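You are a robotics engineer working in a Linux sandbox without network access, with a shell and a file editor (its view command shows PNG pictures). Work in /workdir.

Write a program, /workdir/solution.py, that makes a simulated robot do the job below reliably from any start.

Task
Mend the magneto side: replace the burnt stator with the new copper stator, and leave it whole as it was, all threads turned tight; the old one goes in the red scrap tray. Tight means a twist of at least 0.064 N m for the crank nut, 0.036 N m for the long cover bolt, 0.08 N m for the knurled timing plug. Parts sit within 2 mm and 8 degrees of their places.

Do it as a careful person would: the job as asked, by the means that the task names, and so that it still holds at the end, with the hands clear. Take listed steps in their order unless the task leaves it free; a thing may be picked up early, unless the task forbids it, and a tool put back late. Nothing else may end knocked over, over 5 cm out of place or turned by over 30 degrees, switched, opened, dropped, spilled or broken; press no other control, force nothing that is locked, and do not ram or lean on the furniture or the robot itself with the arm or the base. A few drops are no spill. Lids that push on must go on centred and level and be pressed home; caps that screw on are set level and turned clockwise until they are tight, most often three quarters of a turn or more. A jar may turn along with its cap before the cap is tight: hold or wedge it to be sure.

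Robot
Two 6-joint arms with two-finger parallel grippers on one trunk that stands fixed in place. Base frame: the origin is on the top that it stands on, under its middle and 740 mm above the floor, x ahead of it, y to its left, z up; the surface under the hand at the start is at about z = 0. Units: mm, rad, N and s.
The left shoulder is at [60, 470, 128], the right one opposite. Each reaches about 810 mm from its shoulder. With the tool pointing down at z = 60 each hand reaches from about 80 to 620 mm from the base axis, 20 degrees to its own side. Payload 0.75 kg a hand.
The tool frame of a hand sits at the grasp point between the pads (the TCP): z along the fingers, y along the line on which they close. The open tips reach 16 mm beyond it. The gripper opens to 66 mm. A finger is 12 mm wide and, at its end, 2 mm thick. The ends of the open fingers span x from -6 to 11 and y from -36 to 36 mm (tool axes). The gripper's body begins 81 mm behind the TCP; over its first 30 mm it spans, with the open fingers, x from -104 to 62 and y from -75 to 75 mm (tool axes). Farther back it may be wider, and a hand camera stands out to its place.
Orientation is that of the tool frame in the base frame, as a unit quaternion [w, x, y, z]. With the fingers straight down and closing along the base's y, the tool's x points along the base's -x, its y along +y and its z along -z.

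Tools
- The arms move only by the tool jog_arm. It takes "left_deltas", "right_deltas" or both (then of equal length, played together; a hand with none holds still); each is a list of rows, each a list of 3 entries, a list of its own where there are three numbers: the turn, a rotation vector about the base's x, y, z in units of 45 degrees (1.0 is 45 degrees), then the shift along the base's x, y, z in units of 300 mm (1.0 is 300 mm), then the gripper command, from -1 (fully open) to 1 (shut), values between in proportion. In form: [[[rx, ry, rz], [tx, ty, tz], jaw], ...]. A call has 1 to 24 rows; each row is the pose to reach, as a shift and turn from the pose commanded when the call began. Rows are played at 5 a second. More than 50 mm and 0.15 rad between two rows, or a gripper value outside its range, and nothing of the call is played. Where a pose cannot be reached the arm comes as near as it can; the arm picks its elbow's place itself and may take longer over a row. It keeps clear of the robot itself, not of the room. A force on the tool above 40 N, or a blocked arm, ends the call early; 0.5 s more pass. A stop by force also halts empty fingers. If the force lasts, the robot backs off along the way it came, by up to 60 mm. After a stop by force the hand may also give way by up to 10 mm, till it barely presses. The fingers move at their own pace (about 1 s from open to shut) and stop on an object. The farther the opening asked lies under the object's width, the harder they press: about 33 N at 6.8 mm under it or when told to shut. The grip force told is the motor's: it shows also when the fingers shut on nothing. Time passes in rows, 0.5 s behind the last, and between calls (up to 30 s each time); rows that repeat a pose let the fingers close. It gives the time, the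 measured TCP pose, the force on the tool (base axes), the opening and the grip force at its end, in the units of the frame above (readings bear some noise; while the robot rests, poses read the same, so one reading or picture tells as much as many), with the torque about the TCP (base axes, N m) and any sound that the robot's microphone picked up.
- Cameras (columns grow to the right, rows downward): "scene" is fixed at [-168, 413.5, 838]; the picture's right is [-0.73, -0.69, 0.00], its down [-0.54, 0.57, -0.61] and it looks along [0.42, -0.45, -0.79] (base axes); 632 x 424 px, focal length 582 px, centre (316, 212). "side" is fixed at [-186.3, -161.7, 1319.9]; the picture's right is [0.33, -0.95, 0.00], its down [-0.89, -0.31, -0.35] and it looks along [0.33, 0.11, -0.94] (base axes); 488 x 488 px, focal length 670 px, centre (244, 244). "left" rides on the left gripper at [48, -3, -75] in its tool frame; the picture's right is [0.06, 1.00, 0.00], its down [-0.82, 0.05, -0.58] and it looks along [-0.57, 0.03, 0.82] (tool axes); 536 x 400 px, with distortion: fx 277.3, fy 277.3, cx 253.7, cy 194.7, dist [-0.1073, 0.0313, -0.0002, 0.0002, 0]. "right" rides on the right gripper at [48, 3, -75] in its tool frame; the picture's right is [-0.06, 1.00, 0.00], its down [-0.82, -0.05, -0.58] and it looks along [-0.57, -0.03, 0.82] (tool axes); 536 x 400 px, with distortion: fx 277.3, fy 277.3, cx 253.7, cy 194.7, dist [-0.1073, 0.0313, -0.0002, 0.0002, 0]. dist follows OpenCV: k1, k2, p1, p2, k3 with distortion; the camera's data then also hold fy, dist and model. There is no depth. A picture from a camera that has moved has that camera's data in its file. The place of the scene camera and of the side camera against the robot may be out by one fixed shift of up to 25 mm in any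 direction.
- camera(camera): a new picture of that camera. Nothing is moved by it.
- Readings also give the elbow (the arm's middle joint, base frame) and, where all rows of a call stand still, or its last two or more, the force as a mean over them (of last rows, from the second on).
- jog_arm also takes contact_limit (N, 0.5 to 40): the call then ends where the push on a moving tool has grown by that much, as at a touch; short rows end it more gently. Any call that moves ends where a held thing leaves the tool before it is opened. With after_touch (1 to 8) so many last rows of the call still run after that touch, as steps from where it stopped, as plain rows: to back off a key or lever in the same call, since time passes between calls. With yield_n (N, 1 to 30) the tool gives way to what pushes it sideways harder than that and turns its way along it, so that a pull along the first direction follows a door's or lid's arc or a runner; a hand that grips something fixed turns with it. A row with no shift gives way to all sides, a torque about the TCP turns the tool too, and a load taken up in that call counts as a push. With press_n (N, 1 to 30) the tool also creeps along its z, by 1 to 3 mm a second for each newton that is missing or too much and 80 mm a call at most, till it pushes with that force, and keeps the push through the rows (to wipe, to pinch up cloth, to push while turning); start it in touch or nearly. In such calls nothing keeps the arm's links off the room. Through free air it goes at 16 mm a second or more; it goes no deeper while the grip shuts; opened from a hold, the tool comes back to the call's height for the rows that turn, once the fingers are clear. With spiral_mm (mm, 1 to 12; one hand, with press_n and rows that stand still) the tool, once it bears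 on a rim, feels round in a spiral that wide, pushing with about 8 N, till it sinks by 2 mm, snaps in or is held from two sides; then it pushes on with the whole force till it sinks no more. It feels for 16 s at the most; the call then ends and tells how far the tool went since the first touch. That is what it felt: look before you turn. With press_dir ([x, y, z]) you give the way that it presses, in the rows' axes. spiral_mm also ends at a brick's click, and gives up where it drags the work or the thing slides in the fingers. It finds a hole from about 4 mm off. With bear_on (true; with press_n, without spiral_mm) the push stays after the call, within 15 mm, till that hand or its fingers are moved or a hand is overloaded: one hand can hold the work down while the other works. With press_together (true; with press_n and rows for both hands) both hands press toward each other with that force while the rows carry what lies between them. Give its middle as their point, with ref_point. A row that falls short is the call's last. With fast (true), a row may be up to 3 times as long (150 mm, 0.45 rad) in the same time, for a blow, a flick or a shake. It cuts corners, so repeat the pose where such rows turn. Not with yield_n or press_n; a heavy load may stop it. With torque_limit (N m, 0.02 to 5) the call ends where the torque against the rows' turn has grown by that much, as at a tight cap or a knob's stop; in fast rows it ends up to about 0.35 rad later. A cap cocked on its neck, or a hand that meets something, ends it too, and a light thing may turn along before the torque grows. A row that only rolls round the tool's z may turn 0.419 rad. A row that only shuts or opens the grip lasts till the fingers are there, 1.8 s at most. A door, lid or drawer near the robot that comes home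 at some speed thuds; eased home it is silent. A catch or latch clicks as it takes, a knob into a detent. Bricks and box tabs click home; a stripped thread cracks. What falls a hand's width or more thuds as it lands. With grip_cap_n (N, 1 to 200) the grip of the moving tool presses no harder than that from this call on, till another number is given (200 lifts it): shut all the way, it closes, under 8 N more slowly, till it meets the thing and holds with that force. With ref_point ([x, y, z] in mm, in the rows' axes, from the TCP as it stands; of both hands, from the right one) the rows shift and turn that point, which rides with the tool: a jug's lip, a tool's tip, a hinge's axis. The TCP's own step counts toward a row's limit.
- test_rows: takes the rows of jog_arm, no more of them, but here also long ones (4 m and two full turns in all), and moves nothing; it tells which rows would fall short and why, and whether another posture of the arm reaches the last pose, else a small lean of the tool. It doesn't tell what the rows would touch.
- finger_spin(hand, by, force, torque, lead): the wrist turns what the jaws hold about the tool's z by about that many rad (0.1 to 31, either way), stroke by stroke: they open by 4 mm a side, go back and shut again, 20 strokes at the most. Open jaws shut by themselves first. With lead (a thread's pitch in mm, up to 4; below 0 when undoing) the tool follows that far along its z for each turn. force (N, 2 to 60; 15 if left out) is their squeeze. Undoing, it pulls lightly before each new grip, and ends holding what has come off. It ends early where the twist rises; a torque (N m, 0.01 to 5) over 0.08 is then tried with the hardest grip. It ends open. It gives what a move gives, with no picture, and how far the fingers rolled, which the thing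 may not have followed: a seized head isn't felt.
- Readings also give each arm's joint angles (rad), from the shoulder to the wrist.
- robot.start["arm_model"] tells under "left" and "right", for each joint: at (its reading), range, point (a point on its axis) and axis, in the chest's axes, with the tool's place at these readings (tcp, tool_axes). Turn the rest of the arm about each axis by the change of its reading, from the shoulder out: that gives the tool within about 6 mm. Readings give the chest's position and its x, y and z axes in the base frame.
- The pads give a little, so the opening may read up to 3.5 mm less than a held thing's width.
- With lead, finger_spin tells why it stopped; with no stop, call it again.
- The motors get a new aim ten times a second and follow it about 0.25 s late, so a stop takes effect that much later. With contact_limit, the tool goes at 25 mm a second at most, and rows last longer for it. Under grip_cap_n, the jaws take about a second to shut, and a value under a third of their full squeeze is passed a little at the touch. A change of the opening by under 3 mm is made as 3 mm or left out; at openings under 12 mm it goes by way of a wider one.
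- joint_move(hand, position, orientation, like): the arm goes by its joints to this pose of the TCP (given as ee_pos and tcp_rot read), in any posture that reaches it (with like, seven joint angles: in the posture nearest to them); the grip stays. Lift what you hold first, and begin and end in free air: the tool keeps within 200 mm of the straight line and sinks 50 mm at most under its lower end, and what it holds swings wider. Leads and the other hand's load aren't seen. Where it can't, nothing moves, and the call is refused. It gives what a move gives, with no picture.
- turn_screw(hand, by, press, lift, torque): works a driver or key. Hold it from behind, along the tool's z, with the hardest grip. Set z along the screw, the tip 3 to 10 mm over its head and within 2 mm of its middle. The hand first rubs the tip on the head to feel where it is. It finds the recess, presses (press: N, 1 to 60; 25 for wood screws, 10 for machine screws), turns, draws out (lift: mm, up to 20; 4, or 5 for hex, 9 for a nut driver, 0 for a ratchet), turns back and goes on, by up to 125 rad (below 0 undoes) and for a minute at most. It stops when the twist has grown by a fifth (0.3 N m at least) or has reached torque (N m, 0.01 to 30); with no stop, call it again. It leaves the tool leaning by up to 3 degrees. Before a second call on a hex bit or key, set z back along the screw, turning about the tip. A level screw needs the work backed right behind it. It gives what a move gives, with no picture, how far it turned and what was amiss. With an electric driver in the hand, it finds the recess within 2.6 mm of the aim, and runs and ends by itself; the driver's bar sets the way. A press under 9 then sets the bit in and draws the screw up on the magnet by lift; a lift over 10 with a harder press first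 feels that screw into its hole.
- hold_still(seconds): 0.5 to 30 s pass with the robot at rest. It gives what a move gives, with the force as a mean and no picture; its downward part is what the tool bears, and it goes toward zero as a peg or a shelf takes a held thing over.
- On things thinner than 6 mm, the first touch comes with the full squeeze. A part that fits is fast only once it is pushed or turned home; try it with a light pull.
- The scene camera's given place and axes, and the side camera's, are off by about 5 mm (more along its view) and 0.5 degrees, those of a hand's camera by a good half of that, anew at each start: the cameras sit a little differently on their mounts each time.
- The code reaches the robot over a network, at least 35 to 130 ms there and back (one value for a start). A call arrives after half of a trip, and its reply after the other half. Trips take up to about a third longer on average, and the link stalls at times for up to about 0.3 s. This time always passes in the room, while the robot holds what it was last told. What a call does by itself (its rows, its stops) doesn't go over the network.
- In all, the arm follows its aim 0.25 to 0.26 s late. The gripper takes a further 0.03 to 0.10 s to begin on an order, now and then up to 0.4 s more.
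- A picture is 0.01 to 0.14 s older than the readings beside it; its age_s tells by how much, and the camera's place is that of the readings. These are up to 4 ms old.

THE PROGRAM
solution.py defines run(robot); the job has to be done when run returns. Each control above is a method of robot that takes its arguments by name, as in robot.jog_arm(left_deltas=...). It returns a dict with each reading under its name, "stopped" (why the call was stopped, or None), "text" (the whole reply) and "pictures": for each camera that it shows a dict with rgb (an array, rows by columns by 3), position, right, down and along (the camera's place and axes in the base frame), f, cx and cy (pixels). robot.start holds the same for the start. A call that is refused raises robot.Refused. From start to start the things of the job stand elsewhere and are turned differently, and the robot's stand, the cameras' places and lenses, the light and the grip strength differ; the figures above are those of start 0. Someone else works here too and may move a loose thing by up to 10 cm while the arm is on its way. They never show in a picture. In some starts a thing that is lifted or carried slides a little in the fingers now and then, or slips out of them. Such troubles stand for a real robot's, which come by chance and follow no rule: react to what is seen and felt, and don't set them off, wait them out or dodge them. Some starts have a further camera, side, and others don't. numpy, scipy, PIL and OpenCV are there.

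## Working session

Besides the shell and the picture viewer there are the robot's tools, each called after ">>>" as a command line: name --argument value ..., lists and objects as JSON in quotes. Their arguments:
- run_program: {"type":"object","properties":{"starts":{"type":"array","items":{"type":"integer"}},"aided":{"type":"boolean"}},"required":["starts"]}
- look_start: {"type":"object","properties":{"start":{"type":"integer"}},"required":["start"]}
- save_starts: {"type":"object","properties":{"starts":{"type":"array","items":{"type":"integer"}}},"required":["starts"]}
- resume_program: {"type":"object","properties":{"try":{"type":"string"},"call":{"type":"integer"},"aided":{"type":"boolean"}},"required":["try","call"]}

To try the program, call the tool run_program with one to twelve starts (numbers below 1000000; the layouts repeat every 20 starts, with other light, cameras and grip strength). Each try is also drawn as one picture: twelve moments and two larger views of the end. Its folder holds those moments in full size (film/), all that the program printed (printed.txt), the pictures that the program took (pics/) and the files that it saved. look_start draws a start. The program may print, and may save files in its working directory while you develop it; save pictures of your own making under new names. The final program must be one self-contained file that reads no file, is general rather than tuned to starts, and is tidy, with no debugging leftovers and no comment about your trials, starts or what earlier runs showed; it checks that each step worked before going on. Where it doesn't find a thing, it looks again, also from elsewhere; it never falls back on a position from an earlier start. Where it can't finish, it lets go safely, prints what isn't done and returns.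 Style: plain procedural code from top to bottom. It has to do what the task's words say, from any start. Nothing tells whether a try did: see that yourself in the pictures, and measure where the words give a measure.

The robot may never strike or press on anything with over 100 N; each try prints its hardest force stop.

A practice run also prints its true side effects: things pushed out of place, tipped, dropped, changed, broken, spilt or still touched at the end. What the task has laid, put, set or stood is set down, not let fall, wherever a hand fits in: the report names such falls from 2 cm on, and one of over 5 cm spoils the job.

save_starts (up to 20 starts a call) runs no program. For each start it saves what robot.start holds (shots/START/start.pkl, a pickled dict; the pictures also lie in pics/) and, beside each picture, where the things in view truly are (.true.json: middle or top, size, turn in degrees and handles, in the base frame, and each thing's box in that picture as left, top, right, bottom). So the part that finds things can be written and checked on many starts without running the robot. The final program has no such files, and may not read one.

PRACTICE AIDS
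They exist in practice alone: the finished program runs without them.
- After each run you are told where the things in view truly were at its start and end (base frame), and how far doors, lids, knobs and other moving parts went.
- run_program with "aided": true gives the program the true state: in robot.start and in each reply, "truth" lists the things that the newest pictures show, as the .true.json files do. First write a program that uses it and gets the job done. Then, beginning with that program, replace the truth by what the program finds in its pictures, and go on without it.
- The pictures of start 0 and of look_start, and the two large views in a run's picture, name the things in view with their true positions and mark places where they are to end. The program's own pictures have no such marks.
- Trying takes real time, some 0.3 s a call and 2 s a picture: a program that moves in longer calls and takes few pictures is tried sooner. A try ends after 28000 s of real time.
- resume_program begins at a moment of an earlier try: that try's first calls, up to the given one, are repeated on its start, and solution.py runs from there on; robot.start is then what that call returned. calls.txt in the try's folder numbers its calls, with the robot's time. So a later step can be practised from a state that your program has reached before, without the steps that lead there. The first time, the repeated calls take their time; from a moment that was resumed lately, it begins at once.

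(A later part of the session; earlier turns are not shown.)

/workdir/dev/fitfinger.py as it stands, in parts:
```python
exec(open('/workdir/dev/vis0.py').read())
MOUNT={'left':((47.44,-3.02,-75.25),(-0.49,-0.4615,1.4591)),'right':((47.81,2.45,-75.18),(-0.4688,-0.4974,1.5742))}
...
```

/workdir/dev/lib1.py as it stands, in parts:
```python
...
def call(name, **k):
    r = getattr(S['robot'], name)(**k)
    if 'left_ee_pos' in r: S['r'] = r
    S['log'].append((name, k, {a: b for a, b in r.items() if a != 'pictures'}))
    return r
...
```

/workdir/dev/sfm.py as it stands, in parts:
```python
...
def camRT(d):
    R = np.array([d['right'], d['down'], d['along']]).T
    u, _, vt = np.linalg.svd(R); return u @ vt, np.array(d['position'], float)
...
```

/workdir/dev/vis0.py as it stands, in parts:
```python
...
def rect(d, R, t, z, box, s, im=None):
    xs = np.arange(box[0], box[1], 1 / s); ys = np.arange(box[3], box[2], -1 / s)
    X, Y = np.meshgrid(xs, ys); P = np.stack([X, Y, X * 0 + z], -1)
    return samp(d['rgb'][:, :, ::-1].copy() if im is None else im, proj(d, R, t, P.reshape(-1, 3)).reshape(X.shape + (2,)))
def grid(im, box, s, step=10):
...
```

View /tmp/m.png

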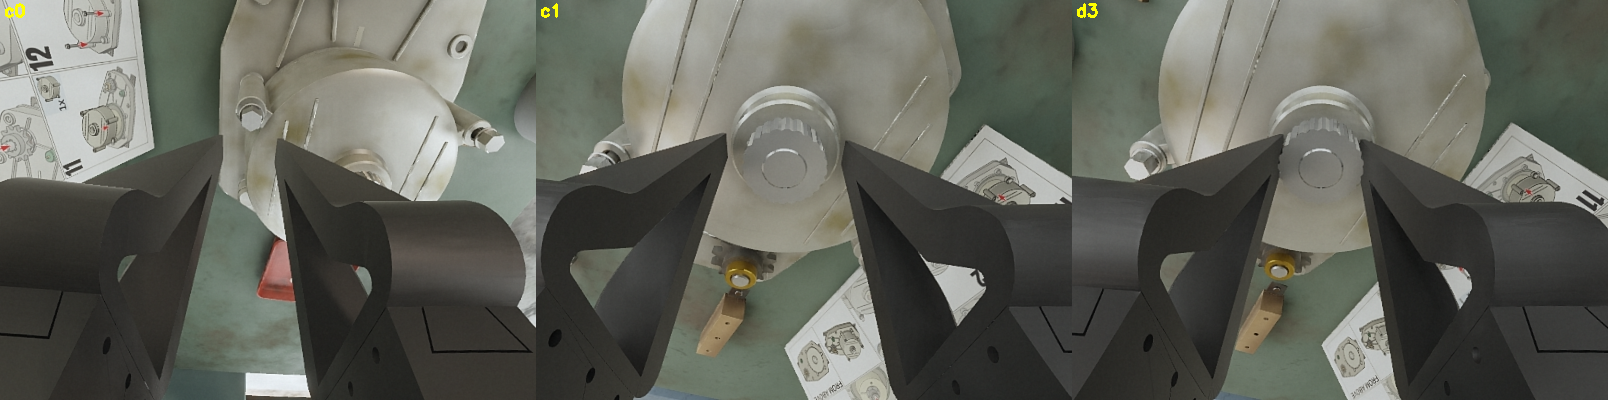

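```bash
cd /workdir; export OMP_NUM_THREADS=1; cat > /tmp/a.py <<'E'
exec(open('/workdir/dev/vis0.py').read())
import json
ims=[]
box=(-150,650,-650,650); s=0.5
for k in (16,2,10,0,5,7,11,13):
    st=pickle.load(open(f'shots/{k}/start.pkl','rb')); d=st['pictures']['side' if k in (16,2,10,0) else 'scene']; R,t=camRT(d)
    im=grid(rect(d,R,t,0,box,s),box,s,100); cv2.putText(im,str(k),(30,40),0,1,(0,255,255),2); ims.append(im)
cv2.imwrite('/tmp/m.png',np.vstack([np.hstack(ims[:4]),np.hstack(ims[4:])]))
for k in range(20):
    t={a['name'][:4]:a for a in json.load(open(f'shots/{k}/pics/000_side.true.json'))['things']+json.load(open(f'shots/{k}/pics/000_scene.true.json'))['things']}
    print(k,*[(t[n]['centre'][:2],t[n]['yaw']) if n in t else None for n in('knur','copp','red ','leaf')])
E
python3 /tmp/a.py
```

```text
0 ([245.0, 60.0], -90.0) ([178.0, -263.0], -18.0) ([314.0, 249.0], -108.0) ([530.0, -85.0], -80.0)
1 ([245.0, 60.0], -90.0) ([101.0, -218.0], -178.0) ([315.0, 306.0], -82.0) ([475.0, -77.0], -83.0)
2 ([195.0, 10.0], -90.0) ([107.0, -226.0], 70.0) ([226.0, 229.0], -86.0) ([446.0, -118.0], -87.0)
3 ([245.0, -40.0], -90.0) ([112.0, -219.0], -3.0) ([278.0, 171.0], -60.0) ([545.0, -41.0], -84.0)
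4 ([195.0, 60.0], -90.0) ([178.0, -201.0], 177.0) ([188.0, 295.0], -95.0) ([489.0, 123.0], -86.0)
5 ([245.0, 60.0], -90.0) ([102.0, -146.0], 169.0) ([214.0, 325.0], -75.0) ([459.0, 62.0], -93.0)
6 ([245.0, -40.0], -90.0) ([34.0, -192.0], -62.0) ([177.0, 214.0], -87.0) ([492.0, -195.0], -93.0)
7 ([195.0, -40.0], -90.0) ([25.0, -202.0], -13.0) ([225.0, 133.0], -171.0) ([494.0, -103.0], -91.0)
8 ([245.0, 60.0], -90.0) ([159.0, -247.0], 62.0) ([311.0, 272.0], -89.0) ([498.0, 0.0], -90.0)
9 ([195.0, 60.0], -90.0) ([34.0, -246.0], -89.0) ([151.0, 307.0], -79.0) ([463.0, 25.0], -83.0)
10 ([245.0, -40.0], -90.0) ([198.0, -254.0], 174.0) ([165.0, 220.0], -85.0) ([501.0, -140.0], -102.0)
11 ([195.0, 10.0], -90.0) ([113.0, -267.0], -42.0) ([115.0, 236.0], -104.0) ([449.0, 65.0], -86.0)
12 ([245.0, -40.0], -90.0) ([77.0, -273.0], -135.0) ([218.0, 167.0], -70.0) ([543.0, -57.0], -95.0)
13 ([195.0, 10.0], -90.0) ([139.0, -290.0], -44.0) ([283.0, 243.0], -87.0) ([444.0, -108.0], -77.0)
14 ([245.0, 60.0], -90.0) ([122.0, -194.0], -21.0) ([189.0, 297.0], -72.0) ([494.0, 50.0], -94.0)
15 ([195.0, 60.0], -90.0) ([99.0, -218.0], 17.0) ([223.0, 324.0], -96.0) ([402.0, 12.0], -86.0)
16 ([245.0, 60.0], -90.0) ([61.0, -233.0], 158.0) ([210.0, 274.0], -95.0) ([513.0, -98.0], -88.0)
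17 ([195.0, -40.0], -90.0) ([97.0, -286.0], 107.0) None ([441.0, -168.0], -81.0)
18 ([195.0, 10.0], -90.0) ([83.0, -246.0], -126.0) ([161.0, 241.0], -109.0) ([483.0, 63.0], -98.0)
19 ([195.0, 10.0], -90.0) ([91.0, -296.0], 107.0) ([169.0, 278.0], -76.0) ([479.0, -59.0], -95.0)
```

View /tmp/m.png

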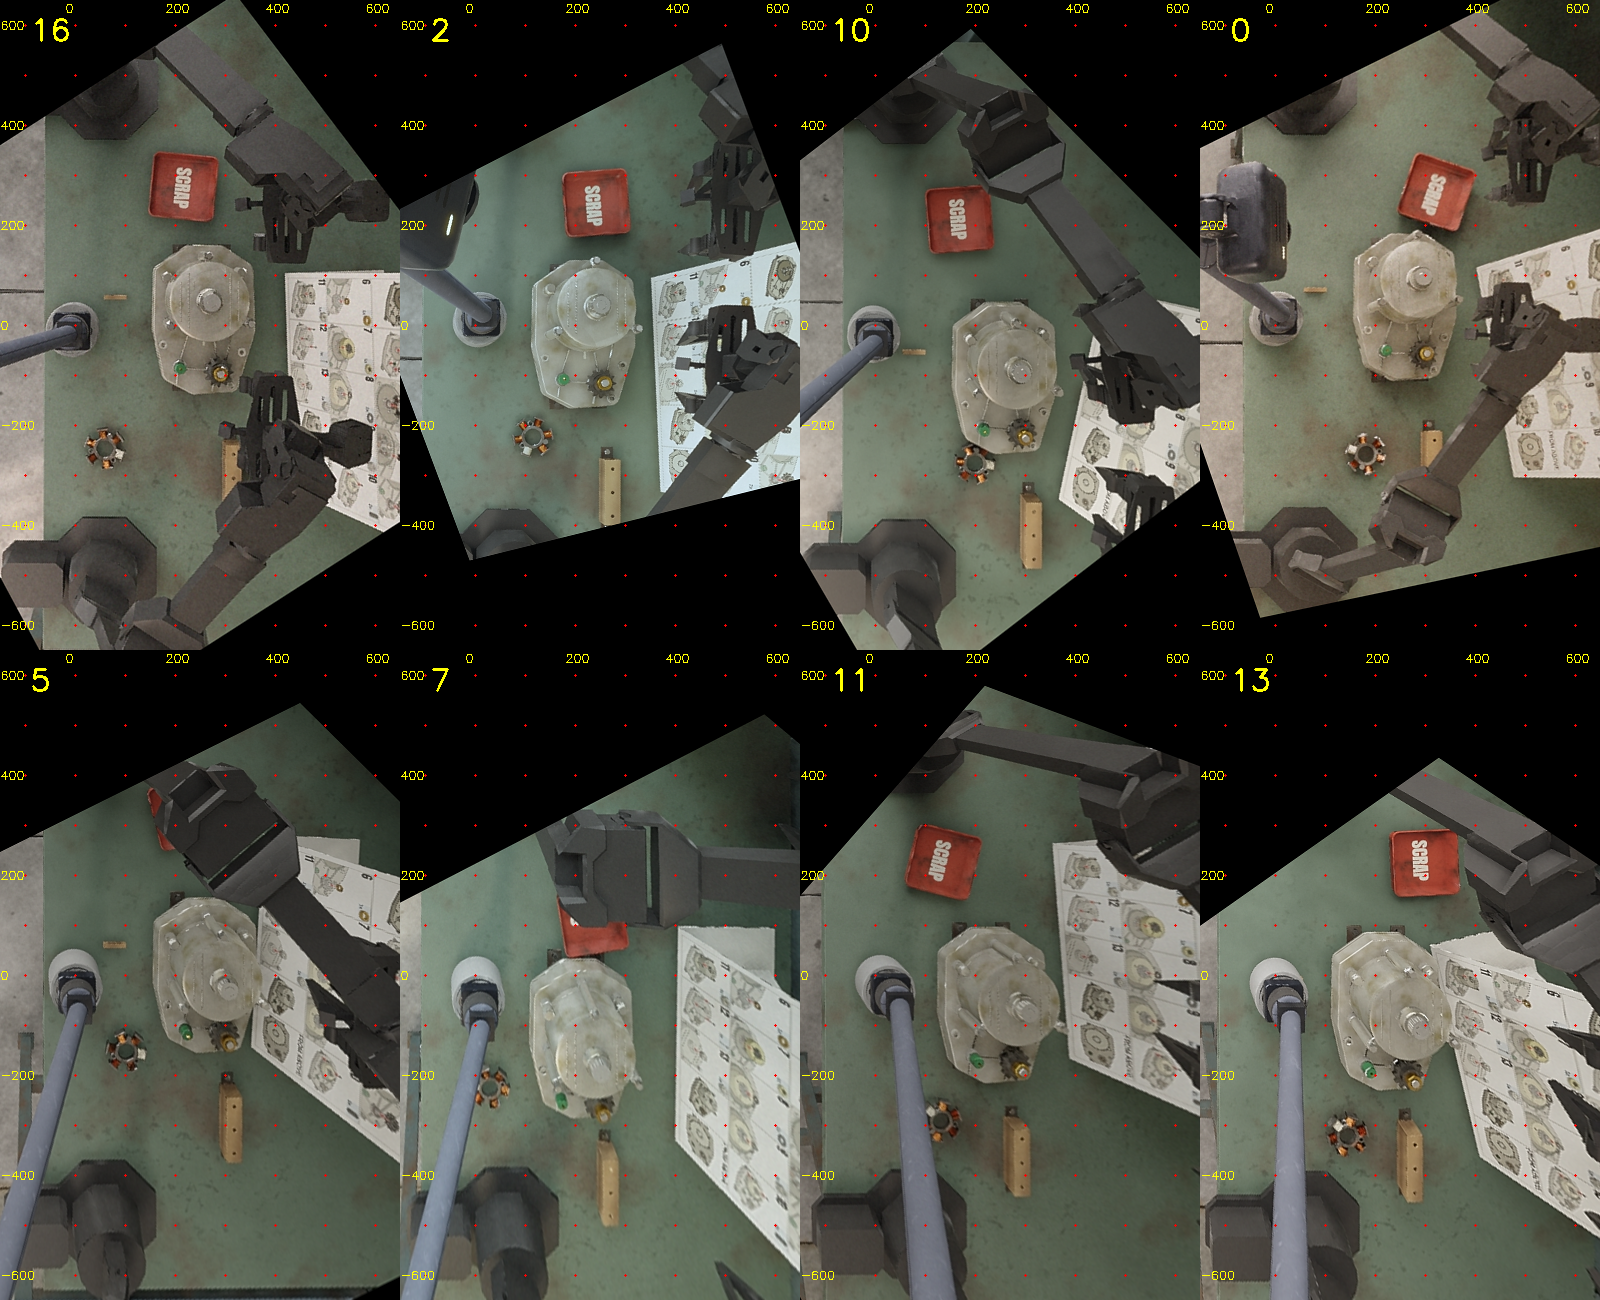

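```bash
cd /workdir && ls && ls runs && cat dev/lib1.py && cat /tmp/p.py
```

```text
dev
pics
runs
shots
solution.py
start0
002_start8
003_start8
004_start10
004_start16
004_start2
005_start16
006_start10
006_start16
006_start2
006_start8
007_start16
007_start2
008_start16
009_start16
010_start16
011_start16
012_start16
013_start16
import numpy as np, cv2, pickle, time, os
from scipy.spatial.transform import Rotation as Rot
np.set_printoptions(precision=2, suppress=True, linewidth=160)
S = {}
def rv(v): return cv2.Rodrigues(np.asarray(v, float))[0]
def logR(R): return Rot.from_matrix(R).as_rotvec()
def q2R(q): return Rot.from_quat([q[1], q[2], q[3], q[0]]).as_matrix()
def R2q(R):
    x, y, z, w = Rot.from_matrix(R).as_quat(); return [w, x, y, z]
DOWN = np.diag([-1., 1., -1.]); UP = np.array([0, 0, 1.])
def Rz(d): return rv([0, 0, np.radians(d)])
JI = [0, 1, 3, 4, 5, 6]
MOUNT = {'left': ((47.44, -3.02, -75.25), (-0.49, -0.4615, 1.4591)), 'right': ((47.81, 2.45, -75.18), (-0.4688, -0.4974, 1.5742))}
SH = {'left': np.array([60, 470.]), 'right': np.array([60, -470.])}
def radial(h, p):
    d = np.array(p[:2]) - SH[h]; return np.degrees(np.arctan2(d[1], d[0]))
def call(name, **k):
    r = getattr(S['robot'], name)(**k)
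    if 'left_ee_pos' in r: S['r'] = r
    S['log'].append((name, k, {a: b for a, b in r.items() if a != 'pictures'}))
    return r
def dump(): pickle.dump(S['log'], open('log.pkl', 'wb'))
def qread(h, r=None): return np.array((r or S['r'])[h + '_joint angles'], float)[JI]
def model(start, h):
    m = start['arm_model'][h]
    ax = np.array(m['axis'])[JI]; ax /= np.linalg.norm(ax, axis=1)[:, None]
    u, _, vt = np.linalg.svd(np.array(m['tool_axes']).T)
    c = np.array([0, 0, 128.])
    return dict(at=np.array(m['at'])[JI], pt=np.array(m['point'])[JI] + c, ax=ax, p=np.array(m['tcp']) + c, R=u @ vt, rng=np.array(m['range'])[JI])
def fk(M, q, jac=False):
    R = np.eye(3); t = np.zeros(3); A = []; P = []
    for i in range(6):
        A.append(R @ M['ax'][i]); P.append(R @ M['pt'][i] + t)
        Ri = rv(M['ax'][i] * (q[i] - M['at'][i]))
        t = t + R @ (M['pt'][i] - Ri @ M['pt'][i]); R = R @ Ri
    p = R @ M['p'] + t; Rt = R @ M['R']
    if not jac: return p, Rt
    A = np.array(A); P = np.array(P)
    return p, Rt, np.vstack([np.cross(A, p - P).T, A.T])
def ik(M, p, R, q):
    q = np.array(q, float)
    for i in range(60):
        p0, R0, J = fk(M, q, True)
        e = np.r_[(p - p0) / 300, logR(R @ R0.T)]
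        if np.abs(e).max() < 1e-6: break
        J = J.copy(); J[:3] /= 300
        d = np.linalg.solve(J.T @ J + 1e-6 * np.eye(6), J.T @ e)
        q += d * min(1, 0.3 / np.abs(d).max())
    return q
def torq(M, q):
    p, R, J = fk(M, q, True)
    return (J[:3] + np.cross(J[3:].T, -R[:, 2] * 130).T)[2] / 500
def qerr(h, q):
    x = S['cal'][h]; return x[:6] + torq(S['M'][h], q) * np.array([0, x[12], x[13], x[14], x[14], 0])
def fkt(h, q):
    p, R = fk(S['M'][h], q + qerr(h, q)); return p - S['cal'][h][15:18] * 100, R
def ikt(h, p, R, q):
    qt = ik(S['M'][h], np.array(p, float) + S['cal'][h][15:18] * 100, R, q + S['cal'][h][:6])
    return qt - qerr(h, qt - S['cal'][h][:6])
def pose(h): return fkt(h, qread(h))
def play(h, q):
    """how far the command must lead each joint to move it down and up, and the sag"""
    t = -torq(S['M'][h], q)[1]
    return np.array([2., 18 * t, 8., 0, 1, 0]) / 1000, np.array([2., 11 * t, 7., 0, 1, 0]) / 1000, np.array([0, 15 * t, 8., 0, 0, 0]) / 1000
def wound(h):
    q = qread(h); return S['qc'][h] - q + play(h, q)[2]
def send(h, qcs, jaw=None, **k):
    M = S['M'][h]
    if jaw is not None: S['jaw'][h] = jaw
    p0, R0 = fk(M, S['qc'][h]); rows = []
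    for qc in qcs:
        p, R = fk(M, qc); rows.append([list(logR(R @ R0.T) / (np.pi / 4)), list((p - p0) / 300), S['jaw'][h]])
    r = call('jog_arm', **{h + '_deltas': rows}, **k)
    S['qc'][h] = np.array(qcs[-1])
    if r['stopped']:
        log('STOP', r['stopped']); S['qc'][h] = qread(h) - play(h, qread(h))[2]
    S['log'][-1][2]['qc'] = {a: b.copy() for a, b in S['qc'].items()}
    return r
def qrows(h, qs, jaw=None, hold=1, gain=1., tol=0.001, relax=1, **k):
    """lead the joints through the readings qs"""
    at = qread(h); s = wound(h); rows = []
    for q in qs:
        e = q - at; mv = np.abs(e) > tol; dn, up, sag = play(h, q)
        s = np.where(mv, np.where(e > 0, up, -dn), s * 0.5); at = np.where(mv, q, at)
        rows.append(at + s - sag)
    return send(h, rows + rows[-1:] * hold + [at + s * 0.5 - sag] * relax, jaw, **k)
def roll(h, q7, jaw=None, step=0.4, **k):
    qc = S['qc'][h].copy(); d = q7 - qc[5]; n = int(max(1, np.ceil(abs(d) / step)))
    if jaw is not None: S['jaw'][h] = jaw
    ax = fk(S['M'][h], qc, True)[2][3:, 5]
    r = call('jog_arm', **{h + '_deltas': [[list(ax * d * (i + 1) / n / (np.pi / 4)), [0, 0, 0], S['jaw'][h]] for i in range(n)]}, **k)
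    S['qc'][h][5] = qread(h)[5] if r['stopped'] else q7
    if r['stopped']: log('STOP', r['stopped'])
    S['log'][-1][2]['qc'] = {a: b.copy() for a, b in S['qc'].items()}
    return r
def log(*a):
    with open('log.txt', 'a') as f: print(*a, file=f)
def line(h, p, R, step=35., astep=0.12, **k):
    q = qread(h); p0, R0 = fkt(h, q); p = np.array(p, float); w = logR(R @ R0.T)
    n = int(max(1, np.ceil(np.linalg.norm(p - p0) / step), np.ceil(np.linalg.norm(w) / astep)))
    qs = []
    for i in range(1, n + 1):
        q = ikt(h, p0 + (p - p0) * i / n, rv(w * i / n) @ R0, q); qs.append(q)
    for i in range(0, n, 20):
        r = qrows(h, qs[i:i + 20], **k)
        if r['stopped']: break
    return r
def settle(h, p, R, n=10, tol=0.7, verbose=False, back=.5, g0=0.5, less=0.003):
    M = S['M'][h]; more = np.zeros(6); last = np.zeros(6)
    for i in range(n + 1):
        q = qread(h); p0, R0 = fkt(h, q); e = p - p0; w = logR(R @ R0.T); a = np.degrees(np.linalg.norm(w))
        s = wound(h); d = ikt(h, p, rv(w * (0.8 if a > 0.6 else 0.2)) @ R0, q) - q
        if verbose: log('   ', i, e, round(a, 2), np.round(d * 1000), np.round(s * 1000))
        if i == n or np.linalg.norm(e[:2]) < tol and abs(e[2]) < 1.4 * tol and a < 0.8 and np.abs(s).max() < 0.008 + (1 - back): break
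        dn, up, sag = play(h, q); mv = np.abs(d) > 0.001
        more = np.where(mv & (d * last > 0) & (np.abs(d) > 0.6 * np.abs(last)), more + 0.002, 0); last = d * mv
        lead = mv * np.sign(d) * (np.maximum(np.where(d > 0, up, dn) - less * np.array([0, 1, 1, 0, 0, 0]), 0) + more * [.5, 1, 1, 0, 0, 0])
        send(h, [q + g0 * d + lead - sag] * 2 + [q + g0 * d + lead * (1 - back) - sag] * 2)
    S['its'] = i
    return e
def go(h, p, R, **k):
    line(h, p, R); return settle(h, np.array(p, float), R, **k)
def jmove(h, p, R):
    q = ikt(h, np.array(p, float), R, qread(h)); pp, RR = fk(S['M'][h], q)
    r = call('joint_move', hand=h, position=list(map(float, pp)), orientation=R2q(RR), like=[q[0], q[1], 0, q[2], q[3], q[4], q[5]])
    S['qc'][h] = q; S['log'][-1][2]['qc'] = {a: b.copy() for a, b in S['qc'].items()}
    return r
def still(h, jaw, n=1, **k):
    S['jaw'][h] = jaw
    return call('jog_arm', **{h + '_deltas': [[[0, 0, 0], [0, 0, 0], jaw]] * n}, **k)
def jawof(w): return float(np.clip(1 - w / 33., -1, 1))
def snap(cam, tag):
    r = call('camera', camera=cam)
    pic = r['pictures'][cam]
    d = dict(pic); d['read'] = {a: b for a, b in S['r'].items() if a not in ('pictures', 'text', 'arm_model')}
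    d['truth'] = r.get('truth'); d['cam'] = cam
    pickle.dump(d, open(tag + '.pkl', 'wb'))
    cv2.imwrite(tag + '.png', pic['rgb'][:, :, ::-1])
    return d
def tr(name, r=None): return [t for t in (r or S['r'])['truth'] if name in t['name']]
def say(h, tag=''):
    r = S['r']; p, R = pose(h)
    log(tag, 't', r['clock'], 'p', p, 'tilt', np.degrees(R[:2, 2]), 'F', r[h + '_force'], 'M', r[h + '_moment'], 'w', r[h + '_grip_width'], r[h + '_grip_force'], 'q7', qread(h)[5])
def extra(r): log('   |', ' / '.join(l for l in r['text'].split('\n') if not l.startswith(('left_', 'right_', 'chest', 'clock'))))
def setup(robot, key, resume=None):
    S['robot'] = robot; S['r'] = robot.start; S['log'] = []
    S['jaw'] = {h: jawof(robot.start[h + '_grip_width']) if robot.start[h + '_grip_force'] < 3 else 1. for h in SH}
    st = pickle.load(open('/workdir/runs/004_start%d/start.pkl' % key, 'rb'))
    S['M'] = {h: model(st, h) for h in SH}
    c = pickle.load(open('/workdir/dev/cal0.pkl', 'rb'))
    S['cal'] = {h: c[key, h] for h in SH}; S['qc'] = {h: qread(h) - play(h, qread(h))[2] for h in SH}; S['load'] = {h: 0 for h in SH}
    for (k, h), z in {(16, 'left'): -3.82, (16, 'right'): 2.34, (2, 'left'): 3.58, (2, 'right'): -1.98, (10, 'left'): -1.45, (10, 'right'): 4.36}.items():
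        if k == key: S['cal'][h][17] += (S['cal'][h][8] * 100 - z) / 100
    if resume:
        L = pickle.load(open('/workdir/runs/%s/log.pkl' % resume[0], 'rb'))[:resume[1]]; S['log'] = L
        S['qc'] = [l[2]['qc'] for l in L if 'qc' in l[2]][-1]; S['qc'] = {a: b.copy() for a, b in S['qc'].items()}
        for h in SH:
            j = [l[1][h + '_deltas'][-1][2] for l in L if h + '_deltas' in l[1]]; S['jaw'][h] = j[-1] if j else -1.
        S['r'] = [l[2] for l in L if 'left_ee_pos' in l[2]][-1]
BOLT = [80 * np.array([np.cos(a), np.sin(a), 0]) for a in np.radians([92, 212, 332])]
def show(name, d): log('   T', [(t['name'][-6:], t['centre'], t['yaw'], t['tilt']) for t in tr(name, d) if 'centre' in t])
def upright(h, p, q7):
    """tool-down orientation at p that has the last joint at q7"""
    R = Rz(radial(h, p)) @ DOWN; q = ikt(h, p, R, qread(h) * [1, 1, 1, 1, 1, 0])
    ax = fk(S['M'][h], q, True)[2][3:, 5]
    return Rz(np.degrees(q7 - q[5]) * np.sign(ax[2])) @ R
def unscrew(h, b, z, n, w, lead=0.85, cap=25, name='bolt'):
    sg = 1 if h == 'left' else -1
    R = upright(h, b + z * UP, -2.7 * sg)
    roll(h, -2.7 * sg, jaw=jawof(w)); line(h, b + (z + 45) * UP, R); line(h, b + (z + 15) * UP, R)
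    for i in range(n):
        go(h, b + (z + i * lead) * UP, R, tol=1.)
        still(h, 1., 1, grip_cap_n=cap); r = roll(h, 2.7 * sg); say(h, 'rolled')
        if i < n - 1: still(h, jawof(w)); roll(h, -2.7 * sg)
def rise(h, dz, **k):
    p, R = pose(h); return line(h, p + dz * UP, R, **k)
def run(robot):
    setup(robot, 16, ('012_start16', 101)); E = np.array([245, 60, 0.]); h = 'left'
    rise(h, 45)
    for b in BOLT[1:]:
        unscrew(h, E + b, 135, 9, 20); still(h, jawof(20)); rise(h, 45)
    d = snap(h, 'c0'); show('', d)
    R = upright(h, E + 140 * UP, 0); roll(h, 0, jaw=jawof(44))
    line(h, E + 185 * UP, R); go(h, E + 160 * UP, R); go(h, E + 144 * UP, R); say(h); snap(h, 'c1')
    still(h, 1., 1, grip_cap_n=200); say(h)
    for i in range(4):
        r = line(h, E + (144 + 5 * (i + 1)) * UP, R); say(h, 'lift'); extra(r); d = snap(h, 'd%d' % i); show('cover', d); show('plug', d)
    dump()
```

```bash
cd /workdir && cat dev/vis0.py && cat dev/base0.py && cat dev/cal0.py && cat dev/mont.py
```

```text
__name__ = 'x'
exec(open('/workdir/dev/sfm.py').read())
def proj(d, R, t, P):
    Q = (np.atleast_2d(P) - t) @ R; x = Q[:, :2] / Q[:, 2:]
    k = d.get('dist', np.zeros(5)); r2 = (x ** 2).sum(1, keepdims=True)
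    xy = x[:, :1] * x[:, 1:]
    x = x * (1 + k[0] * r2 + k[1] * r2 * r2) + 2 * xy * [k[2], k[3]] + (r2 + 2 * x * x) * [k[3], k[2]]
    return x * [d['f'], d.get('fy', d['f'])] + [d['cx'], d['cy']]
def samp(im, uv):
    sh = uv.shape[:-1]; m = uv.reshape(-1, 2).astype(np.float32); n = len(m); W = 1000
    m = np.pad(m, ((0, -n % W), (0, 0))).reshape(-1, W, 2)
    o = cv2.remap(im, m, None, cv2.INTER_CUBIC if im.dtype != np.uint8 or im.ndim == 3 else cv2.INTER_NEAREST, borderMode=cv2.BORDER_CONSTANT)
    return o.reshape((-1,) + im.shape[2:])[:n].reshape(sh + im.shape[2:])
def rect(d, R, t, z, box, s, im=None):
    xs = np.arange(box[0], box[1], 1 / s); ys = np.arange(box[3], box[2], -1 / s)
    X, Y = np.meshgrid(xs, ys); P = np.stack([X, Y, X * 0 + z], -1)
    return samp(d['rgb'][:, :, ::-1].copy() if im is None else im, proj(d, R, t, P.reshape(-1, 3)).reshape(X.shape + (2,)))
def grid(im, box, s, step=10):
    im = im.copy()
    for x in np.arange(np.ceil(box[0] / step) * step, box[1], step):
        u = int(round((x - box[0]) * s))
        for y in np.arange(np.ceil(box[2] / step) * step, box[3], step):
            v = int(round((box[3] - y) * s)); cv2.circle(im, (u, v), 1, (0, 0, 255), -1)
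        if round(x / step) % 2 == 0: cv2.putText(im, '%g' % x, (u - 10, 12), 0, 0.4, (0, 255, 255), 1)
    for y in np.arange(np.ceil(box[2] / step) * step, box[3], step):
        if round(y / step) % 2 == 0: cv2.putText(im, '%g' % y, (0, int((box[3] - y) * s) + 4), 0, 0.4, (0, 255, 255), 1)
    return im
def circ(c, r, n=40, a0=0, a1=360):
    a = np.radians(np.linspace(a0, a1, n, endpoint=False)); return np.c_[c[0] + r * np.cos(a), c[1] + r * np.sin(a), c[2] + 0 * a]
CH = np.array([[.35, .5, .15], [1.6, -1.6, 0], [.5, .5, -1.]])
def prep(d, sig=0.7):
    g = np.sqrt(d['rgb'].astype(np.float32) / 255) if 0 else d['rgb'].astype(np.float32) / 255
    g = cv2.GaussianBlur(g, (0, 0), sig)
    return (g @ CH.T.astype(np.float32))
def find_edges(d, im, mask, R, t, P, N, sign, reach, thr=0.008):
    uv = proj(d, R, t, P); T = np.cross([0, 0, 1.], N) if N.shape[1] == 3 else N[:, 3:]
    tv = proj(d, R, t, P + 0.1 * T) - uv; tv /= np.linalg.norm(tv, axis=1)[:, None]
    n = tv[:, ::-1] * [1, -1]; n *= np.sign(((proj(d, R, t, P + 0.1 * N[:, :3]) - uv) * n).sum(1))[:, None]
    s = np.arange(-reach - 1, reach + 1.01, 0.5)
    pts = uv[:, None, None] + s[None, :, None, None] * n[:, None, None] + np.array([-1.2, 0, 1.2])[None, None, :, None] * tv[:, None, None]
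    pr = samp(im, pts).mean(2); g = pr[:, 2:] - pr[:, :-2]; s = s[1:-1]
    m = np.linalg.norm(g, axis=2); sg = np.einsum('nsc,nc->ns', g, sign)
    has = np.abs(sign).sum(1) > 0
    m = np.where(has[:, None], np.maximum(0, -sg), m)
    pk = (m[:, 1:-1] > m[:, :-2]) & (m[:, 1:-1] >= m[:, 2:])
    sc = pk * m[:, 1:-1] / (1 + (s[1:-1] / reach) ** 2)
    k = sc.argmax(1) + 1; i = np.arange(len(P)); a, b, c = m[i, k - 1], m[i, k], m[i, k + 1]
    off = s[k] + 0.25 * (a - c) / np.minimum(a - 2 * b + c, -1e-9)
    H, W = im.shape[:2]; e = uv + off[:, None] * n
    ok = (sc.max(1) > 0) & (b > thr) & (e[:, 0] > 4) & (e[:, 0] < W - 5) & (e[:, 1] > 4) & (e[:, 1] < H - 5) & (samp(mask, e) == 0) & (samp(mask, uv) == 0) & (((P - t) @ R)[:, 2] > 30)
    Q = (P - t) @ R; ok &= np.hypot(Q[:, 0], Q[:, 1]) < 1.6 * Q[:, 2]
    return e, n, ok, b
def hidden(P, t, cyl):
    h = np.zeros(len(P), bool)
    for (x, y, r, z0, z1) in cyl:
        dz = t[2] - P[:, 2]; a = np.clip((z0 - P[:, 2]) / dz, 0, 1); b = np.clip((z1 - P[:, 2]) / dz, 0, 1)
        D = t[:2] - P[:, :2]; o = P[:, :2] - [x, y]
        s = np.clip(-(o * D).sum(1) / (D * D).sum(1), a, b)
        h |= (P[:, 2] < z1 - 2) & (np.linalg.norm(o + s[:, None] * D, axis=1) < r)
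    return h
import numpy as np, cv2, pickle, time, os
from scipy.spatial.transform import Rotation as Rot
np.set_printoptions(precision=2, suppress=True, linewidth=160)
S = {}
def q2R(q): return Rot.from_quat([q[1], q[2], q[3], q[0]]).as_matrix()
def rv(v): return Rot.from_rotvec(v).as_matrix()
def logR(R): return Rot.from_matrix(R).as_rotvec()
DOWN = np.diag([-1., 1., -1.])
def Rz(d): return rv([0, 0, np.radians(d)])
def Ry(d): return rv([0, np.radians(d), 0])
def Rx(d): return rv([np.radians(d), 0, 0])
def init(robot):
    S['robot'] = robot; S['r'] = robot.start; S['jaw'] = {'left': -1., 'right': -1.}; S['log'] = []
def pose(h):
    r = S['r']; return np.array(r[h + '_ee_pos'], float), q2R(r[h + '_tcp_rot'])
def call(name, **k):
    r = getattr(S['robot'], name)(**k)
    if 'left_ee_pos' in r: S['r'] = r
    S['log'].append((name, k, {a: b for a, b in r.items() if a != 'pictures'}))
    return r
def jog(h, dp, w=(0, 0, 0), jaw=None, step=40., astep=0.13, hold=0, **k):
    dp = np.array(dp, float); w = np.array(w, float)
    if jaw is not None: S['jaw'][h] = jaw
    n = int(max(1, np.ceil(np.linalg.norm(dp) / step), np.ceil(np.linalg.norm(w) / astep)))
    done = 0
    while done < n:
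        m = min(n - done, 24 - hold)
        rows = [[list(w * (i + 1) / n / (np.pi / 4)), list(dp * (i + 1) / n / 300), S['jaw'][h]] for i in range(m)]
        done += m
        if done == n: rows += [rows[-1]] * hold
        r = call('jog_arm', **{h + '_deltas': rows}, **k)
        if r['stopped']: print('STOP', r['stopped']); break
    return r
def goto(h, p, R, n=1, **k):
    for i in range(n):
        p0, R0 = pose(h)
        r = jog(h, np.array(p) - p0, logR(R @ R0.T), **k)
    return r
def snap(cam, tag):
    r = call('camera', camera=cam)
    pic = r['pictures'][cam]
    d = dict(pic); d['read'] = {a: b for a, b in S['r'].items() if a not in ('pictures', 'text', 'arm_model')}
    d['truth'] = r.get('truth')
    pickle.dump(d, open(tag + '.pkl', 'wb'))
    cv2.imwrite(tag + '.png', pic['rgb'][:, :, ::-1])
    return d
def dump(): pickle.dump(S['log'], open('log.pkl', 'wb'))
JI = [0, 1, 3, 4, 5, 6]
def qread(h, r=None): return np.array((r or S['r'])[h + '_joint angles'], float)[JI]
def model(start, h):
    m = start['arm_model'][h]
    ax = np.array(m['axis'])[JI]; ax /= np.linalg.norm(ax, axis=1)[:, None]
    u, _, vt = np.linalg.svd(np.array(m['tool_axes']).T)
    c = np.array([0, 0, 128.])
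    return dict(at=np.array(m['at'])[JI], pt=np.array(m['point'])[JI] + c, ax=ax, p=np.array(m['tcp']) + c, R=u @ vt, rng=np.array(m['range'])[JI])
def fk(M, q, jac=False):
    R = np.eye(3); t = np.zeros(3); A = []; P = []
    for i in range(6):
        A.append(R @ M['ax'][i]); P.append(R @ M['pt'][i] + t)
        Ri = rv(M['ax'][i] * (q[i] - M['at'][i]))
        t = t + R @ (M['pt'][i] - Ri @ M['pt'][i]); R = R @ Ri
    p = R @ M['p'] + t; Rt = R @ M['R']
    if not jac: return p, Rt
    A = np.array(A); P = np.array(P)
    return p, Rt, np.vstack([np.cross(A, p - P).T, A.T])
def ik(M, p, R, q):
    q = np.array(q, float)
    for i in range(60):
        p0, R0, J = fk(M, q, True)
        e = np.r_[(p - p0) / 300, logR(R @ R0.T)]
        if np.abs(e).max() < 1e-6: break
        J = J.copy(); J[:3] /= 300
        d = np.linalg.solve(J.T @ J + 1e-6 * np.eye(6), J.T @ e)
        q += d * min(1, 0.3 / np.abs(d).max())
    return q
def setup(robot):
    init(robot)
    S['M'] = {h: model(robot.start, h) for h in ('left', 'right')}
    S['qc'] = {h: qread(h) for h in ('left', 'right')}
    pickle.dump({k: v for k, v in robot.start.items()}, open('start.pkl', 'wb'))
def R2q(R):
    x, y, z, w = Rot.from_matrix(R).as_quat(); return [w, x, y, z]
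def jmove(h, p, R):
    q = ik(S['M'][h], np.array(p, float), R, qread(h))
    r = call('joint_move', hand=h, position=list(map(float, p)), orientation=R2q(R), like=[q[0], q[1], 0, q[2], q[3], q[4], q[5]])
    S['qc'][h] = q; S['log'][-1][2]['qc'] = {a: b.copy() for a, b in S['qc'].items()}
    return r
def qrows(h, qs, jaw=None, **k):
    M = S['M'][h]
    if jaw is not None: S['jaw'][h] = jaw
    p0, R0 = fk(M, S['qc'][h]); rows = []
    for q in qs:
        p, R = fk(M, q)
        rows.append([list(logR(R @ R0.T) / (np.pi / 4)), list((p - p0) / 300), S['jaw'][h]])
    r = call('jog_arm', **{h + '_deltas': rows}, **k)
    if r['stopped']: print('STOP', r['stopped'])
    S['qc'][h] = np.array(qs[-1]); S['log'][-1][2]['qc'] = {a: b.copy() for a, b in S['qc'].items()}
    return r
def cmove(h, p, R, step=40., astep=0.13, **k):
    M = S['M'][h]; p0, R0 = fk(M, S['qc'][h]); p = np.array(p, float); w = logR(R @ R0.T)
    n = int(max(1, np.ceil(np.linalg.norm(p - p0) / step), np.ceil(np.linalg.norm(w) / astep)))
    qs = []; q = S['qc'][h]
    for i in range(1, n + 1):
        q = ik(M, p0 + (p - p0) * i / n, rv(w * i / n) @ R0, q); qs.append(q)
    for i in range(0, n, 20):
        r = qrows(h, qs[i:i + 20], **k)
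        if r['stopped']: break
    return r
_snap = snap
def snap(cam, tag):
    r = call('camera', camera=cam)
    pic = r['pictures'][cam]
    d = dict(pic); d['read'] = {a: b for a, b in S['r'].items() if a not in ('pictures', 'text', 'arm_model')}
    d['truth'] = r.get('truth'); d['qc'] = {a: b.copy() for a, b in S['qc'].items()}; d['cam'] = cam
    pickle.dump(d, open(tag + '.pkl', 'wb'))
    cv2.imwrite(tag + '.png', pic['rgb'][:, :, ::-1])
    return d
SH = {'left': np.array([60, 470.]), 'right': np.array([60, -470.])}
def radial(h, p):
    d = np.array(p[:2]) - SH[h]; return np.degrees(np.arctan2(d[1], d[0]))
def tr(name, r=None): return [t for t in (r or S['r'])['truth'] if t['name'] == name]
def gauss(res, x, iters=8, c=None, eps=1e-6):
    x = np.array(x, float)
    for it in range(iters):
        r = res(x); J = np.array([(res(x + eps * e) - r) / eps for e in np.eye(len(x))]).T
        w = np.ones(len(r)) if c is None or it < 2 else 1 / (1 + (r / c) ** 2)
        H = J.T @ (J * w[:, None]); x -= np.linalg.solve(H + 1e-9 * np.eye(len(x)), J.T @ (w * r))
    return x, np.linalg.inv(H + 1e-9 * np.eye(len(x)))
exec(open('/workdir/dev/vis0.py').read())
reg=pickle.load(open('/workdir/dev/reg2.pkl','rb'))
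EP={3:(245,60),2:(195,10),10:(245,-40),16:(245,60)}
MOUNT={'left':((47.44,-3.02,-75.25),(-0.49,-0.4615,1.4591)),'right':((47.81,2.45,-75.18),(-0.4688,-0.4974,1.5742))}
def torq(M,q):
    p,R,J=fk(M,q,True); A=J[3:].T
    # levers of the hand's mass and the elbow's
    c=p-R[:,2]*130; Jc=J[:3]+np.cross(A,c-p).T
    return Jc[2]/500
out={}
for key,(files,Rs,ts,n) in reg.items():
    st=pickle.load(open(os.path.dirname(files[0])+'/start.pkl','rb'))
    ds=[pickle.load(open(f,'rb')) for f in files]
    for h in('left','right'):
        M=model(st,h); K=[k for k,d in enumerate(ds) if d['cam']==h and n[k]>100]
        if len(K)<5: continue
        qs=[qread(h,ds[k]['read']) for k in K]; T=[torq(M,q) for q in qs]
        # readings of the camera and of the tool
        mt=np.array(MOUNT[h][0]); mR=rv(MOUNT[h][1])
        qs2=[]
        for k,q in zip(K,qs):
            Rc,tc=camRT(ds[k]); Rt=Rc@mR.T; qs2.append(ik(M,tc-Rt@mt,Rt,q))
        def res(x,raw=False):
            o=[]
            for k,q,t in zip(K,qs2,T):
                p,R=fk(M,q+x[:6]+t*np.array([0,x[12],x[13],x[14],x[14],0]))
                Rc=R@rv(x[9:12])@mR; tc=p+R@(mt+x[6:9]*100)
                o.append(np.r_[tc-ts[k]-[*EP[key],0]-x[15:18]*100,np.degrees(logR(Rc@Rs[k].T))*4])
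            if raw: return np.array(o)
            return np.r_[np.ravel(o)/0.5,x[:6]/0.05,x[6:9]/0.03,x[9:12]/0.005,x[12:15]/0.03,x[15:18]/0.01]
        x,C=gauss(res,np.zeros(18),6,c=2.)
        r=res(x,True)
        print(key,h,len(K),'dq',np.degrees(x[:6]),'mt',x[6:9]*100,'mr',np.degrees(x[9:12]),'flex',np.degrees(x[12:15]),'sh',x[15:18]*100,'\n   res',np.median(np.abs(r),0)*1.48)
        out[key,h]=x
pickle.dump(out,open('/workdir/dev/cal0.pkl','wb'))
import sys, cv2, numpy as np
out, cols, sc = sys.argv[1], int(sys.argv[2]), float(sys.argv[3])
fs = sys.argv[4:]
ims = []
for f in fs:
    im = cv2.imread(f); im = cv2.resize(im, None, fx=sc, fy=sc, interpolation=cv2.INTER_CUBIC if sc > 1 else cv2.INTER_AREA)
    cv2.putText(im, f.split('/')[-1][:-4], (4, 16), 0, 0.55, (0, 255, 255), 2); ims.append(im)
H = max(i.shape[0] for i in ims); W = max(i.shape[1] for i in ims)
ims = [np.pad(i, ((0, H - i.shape[0]), (0, W - i.shape[1]), (0, 0))) for i in ims]
while len(ims) % cols: ims.append(np.zeros_like(ims[0]))
cv2.imwrite(out, np.vstack([np.hstack(ims[i:i + cols]) for i in range(0, len(ims), cols)]))
```

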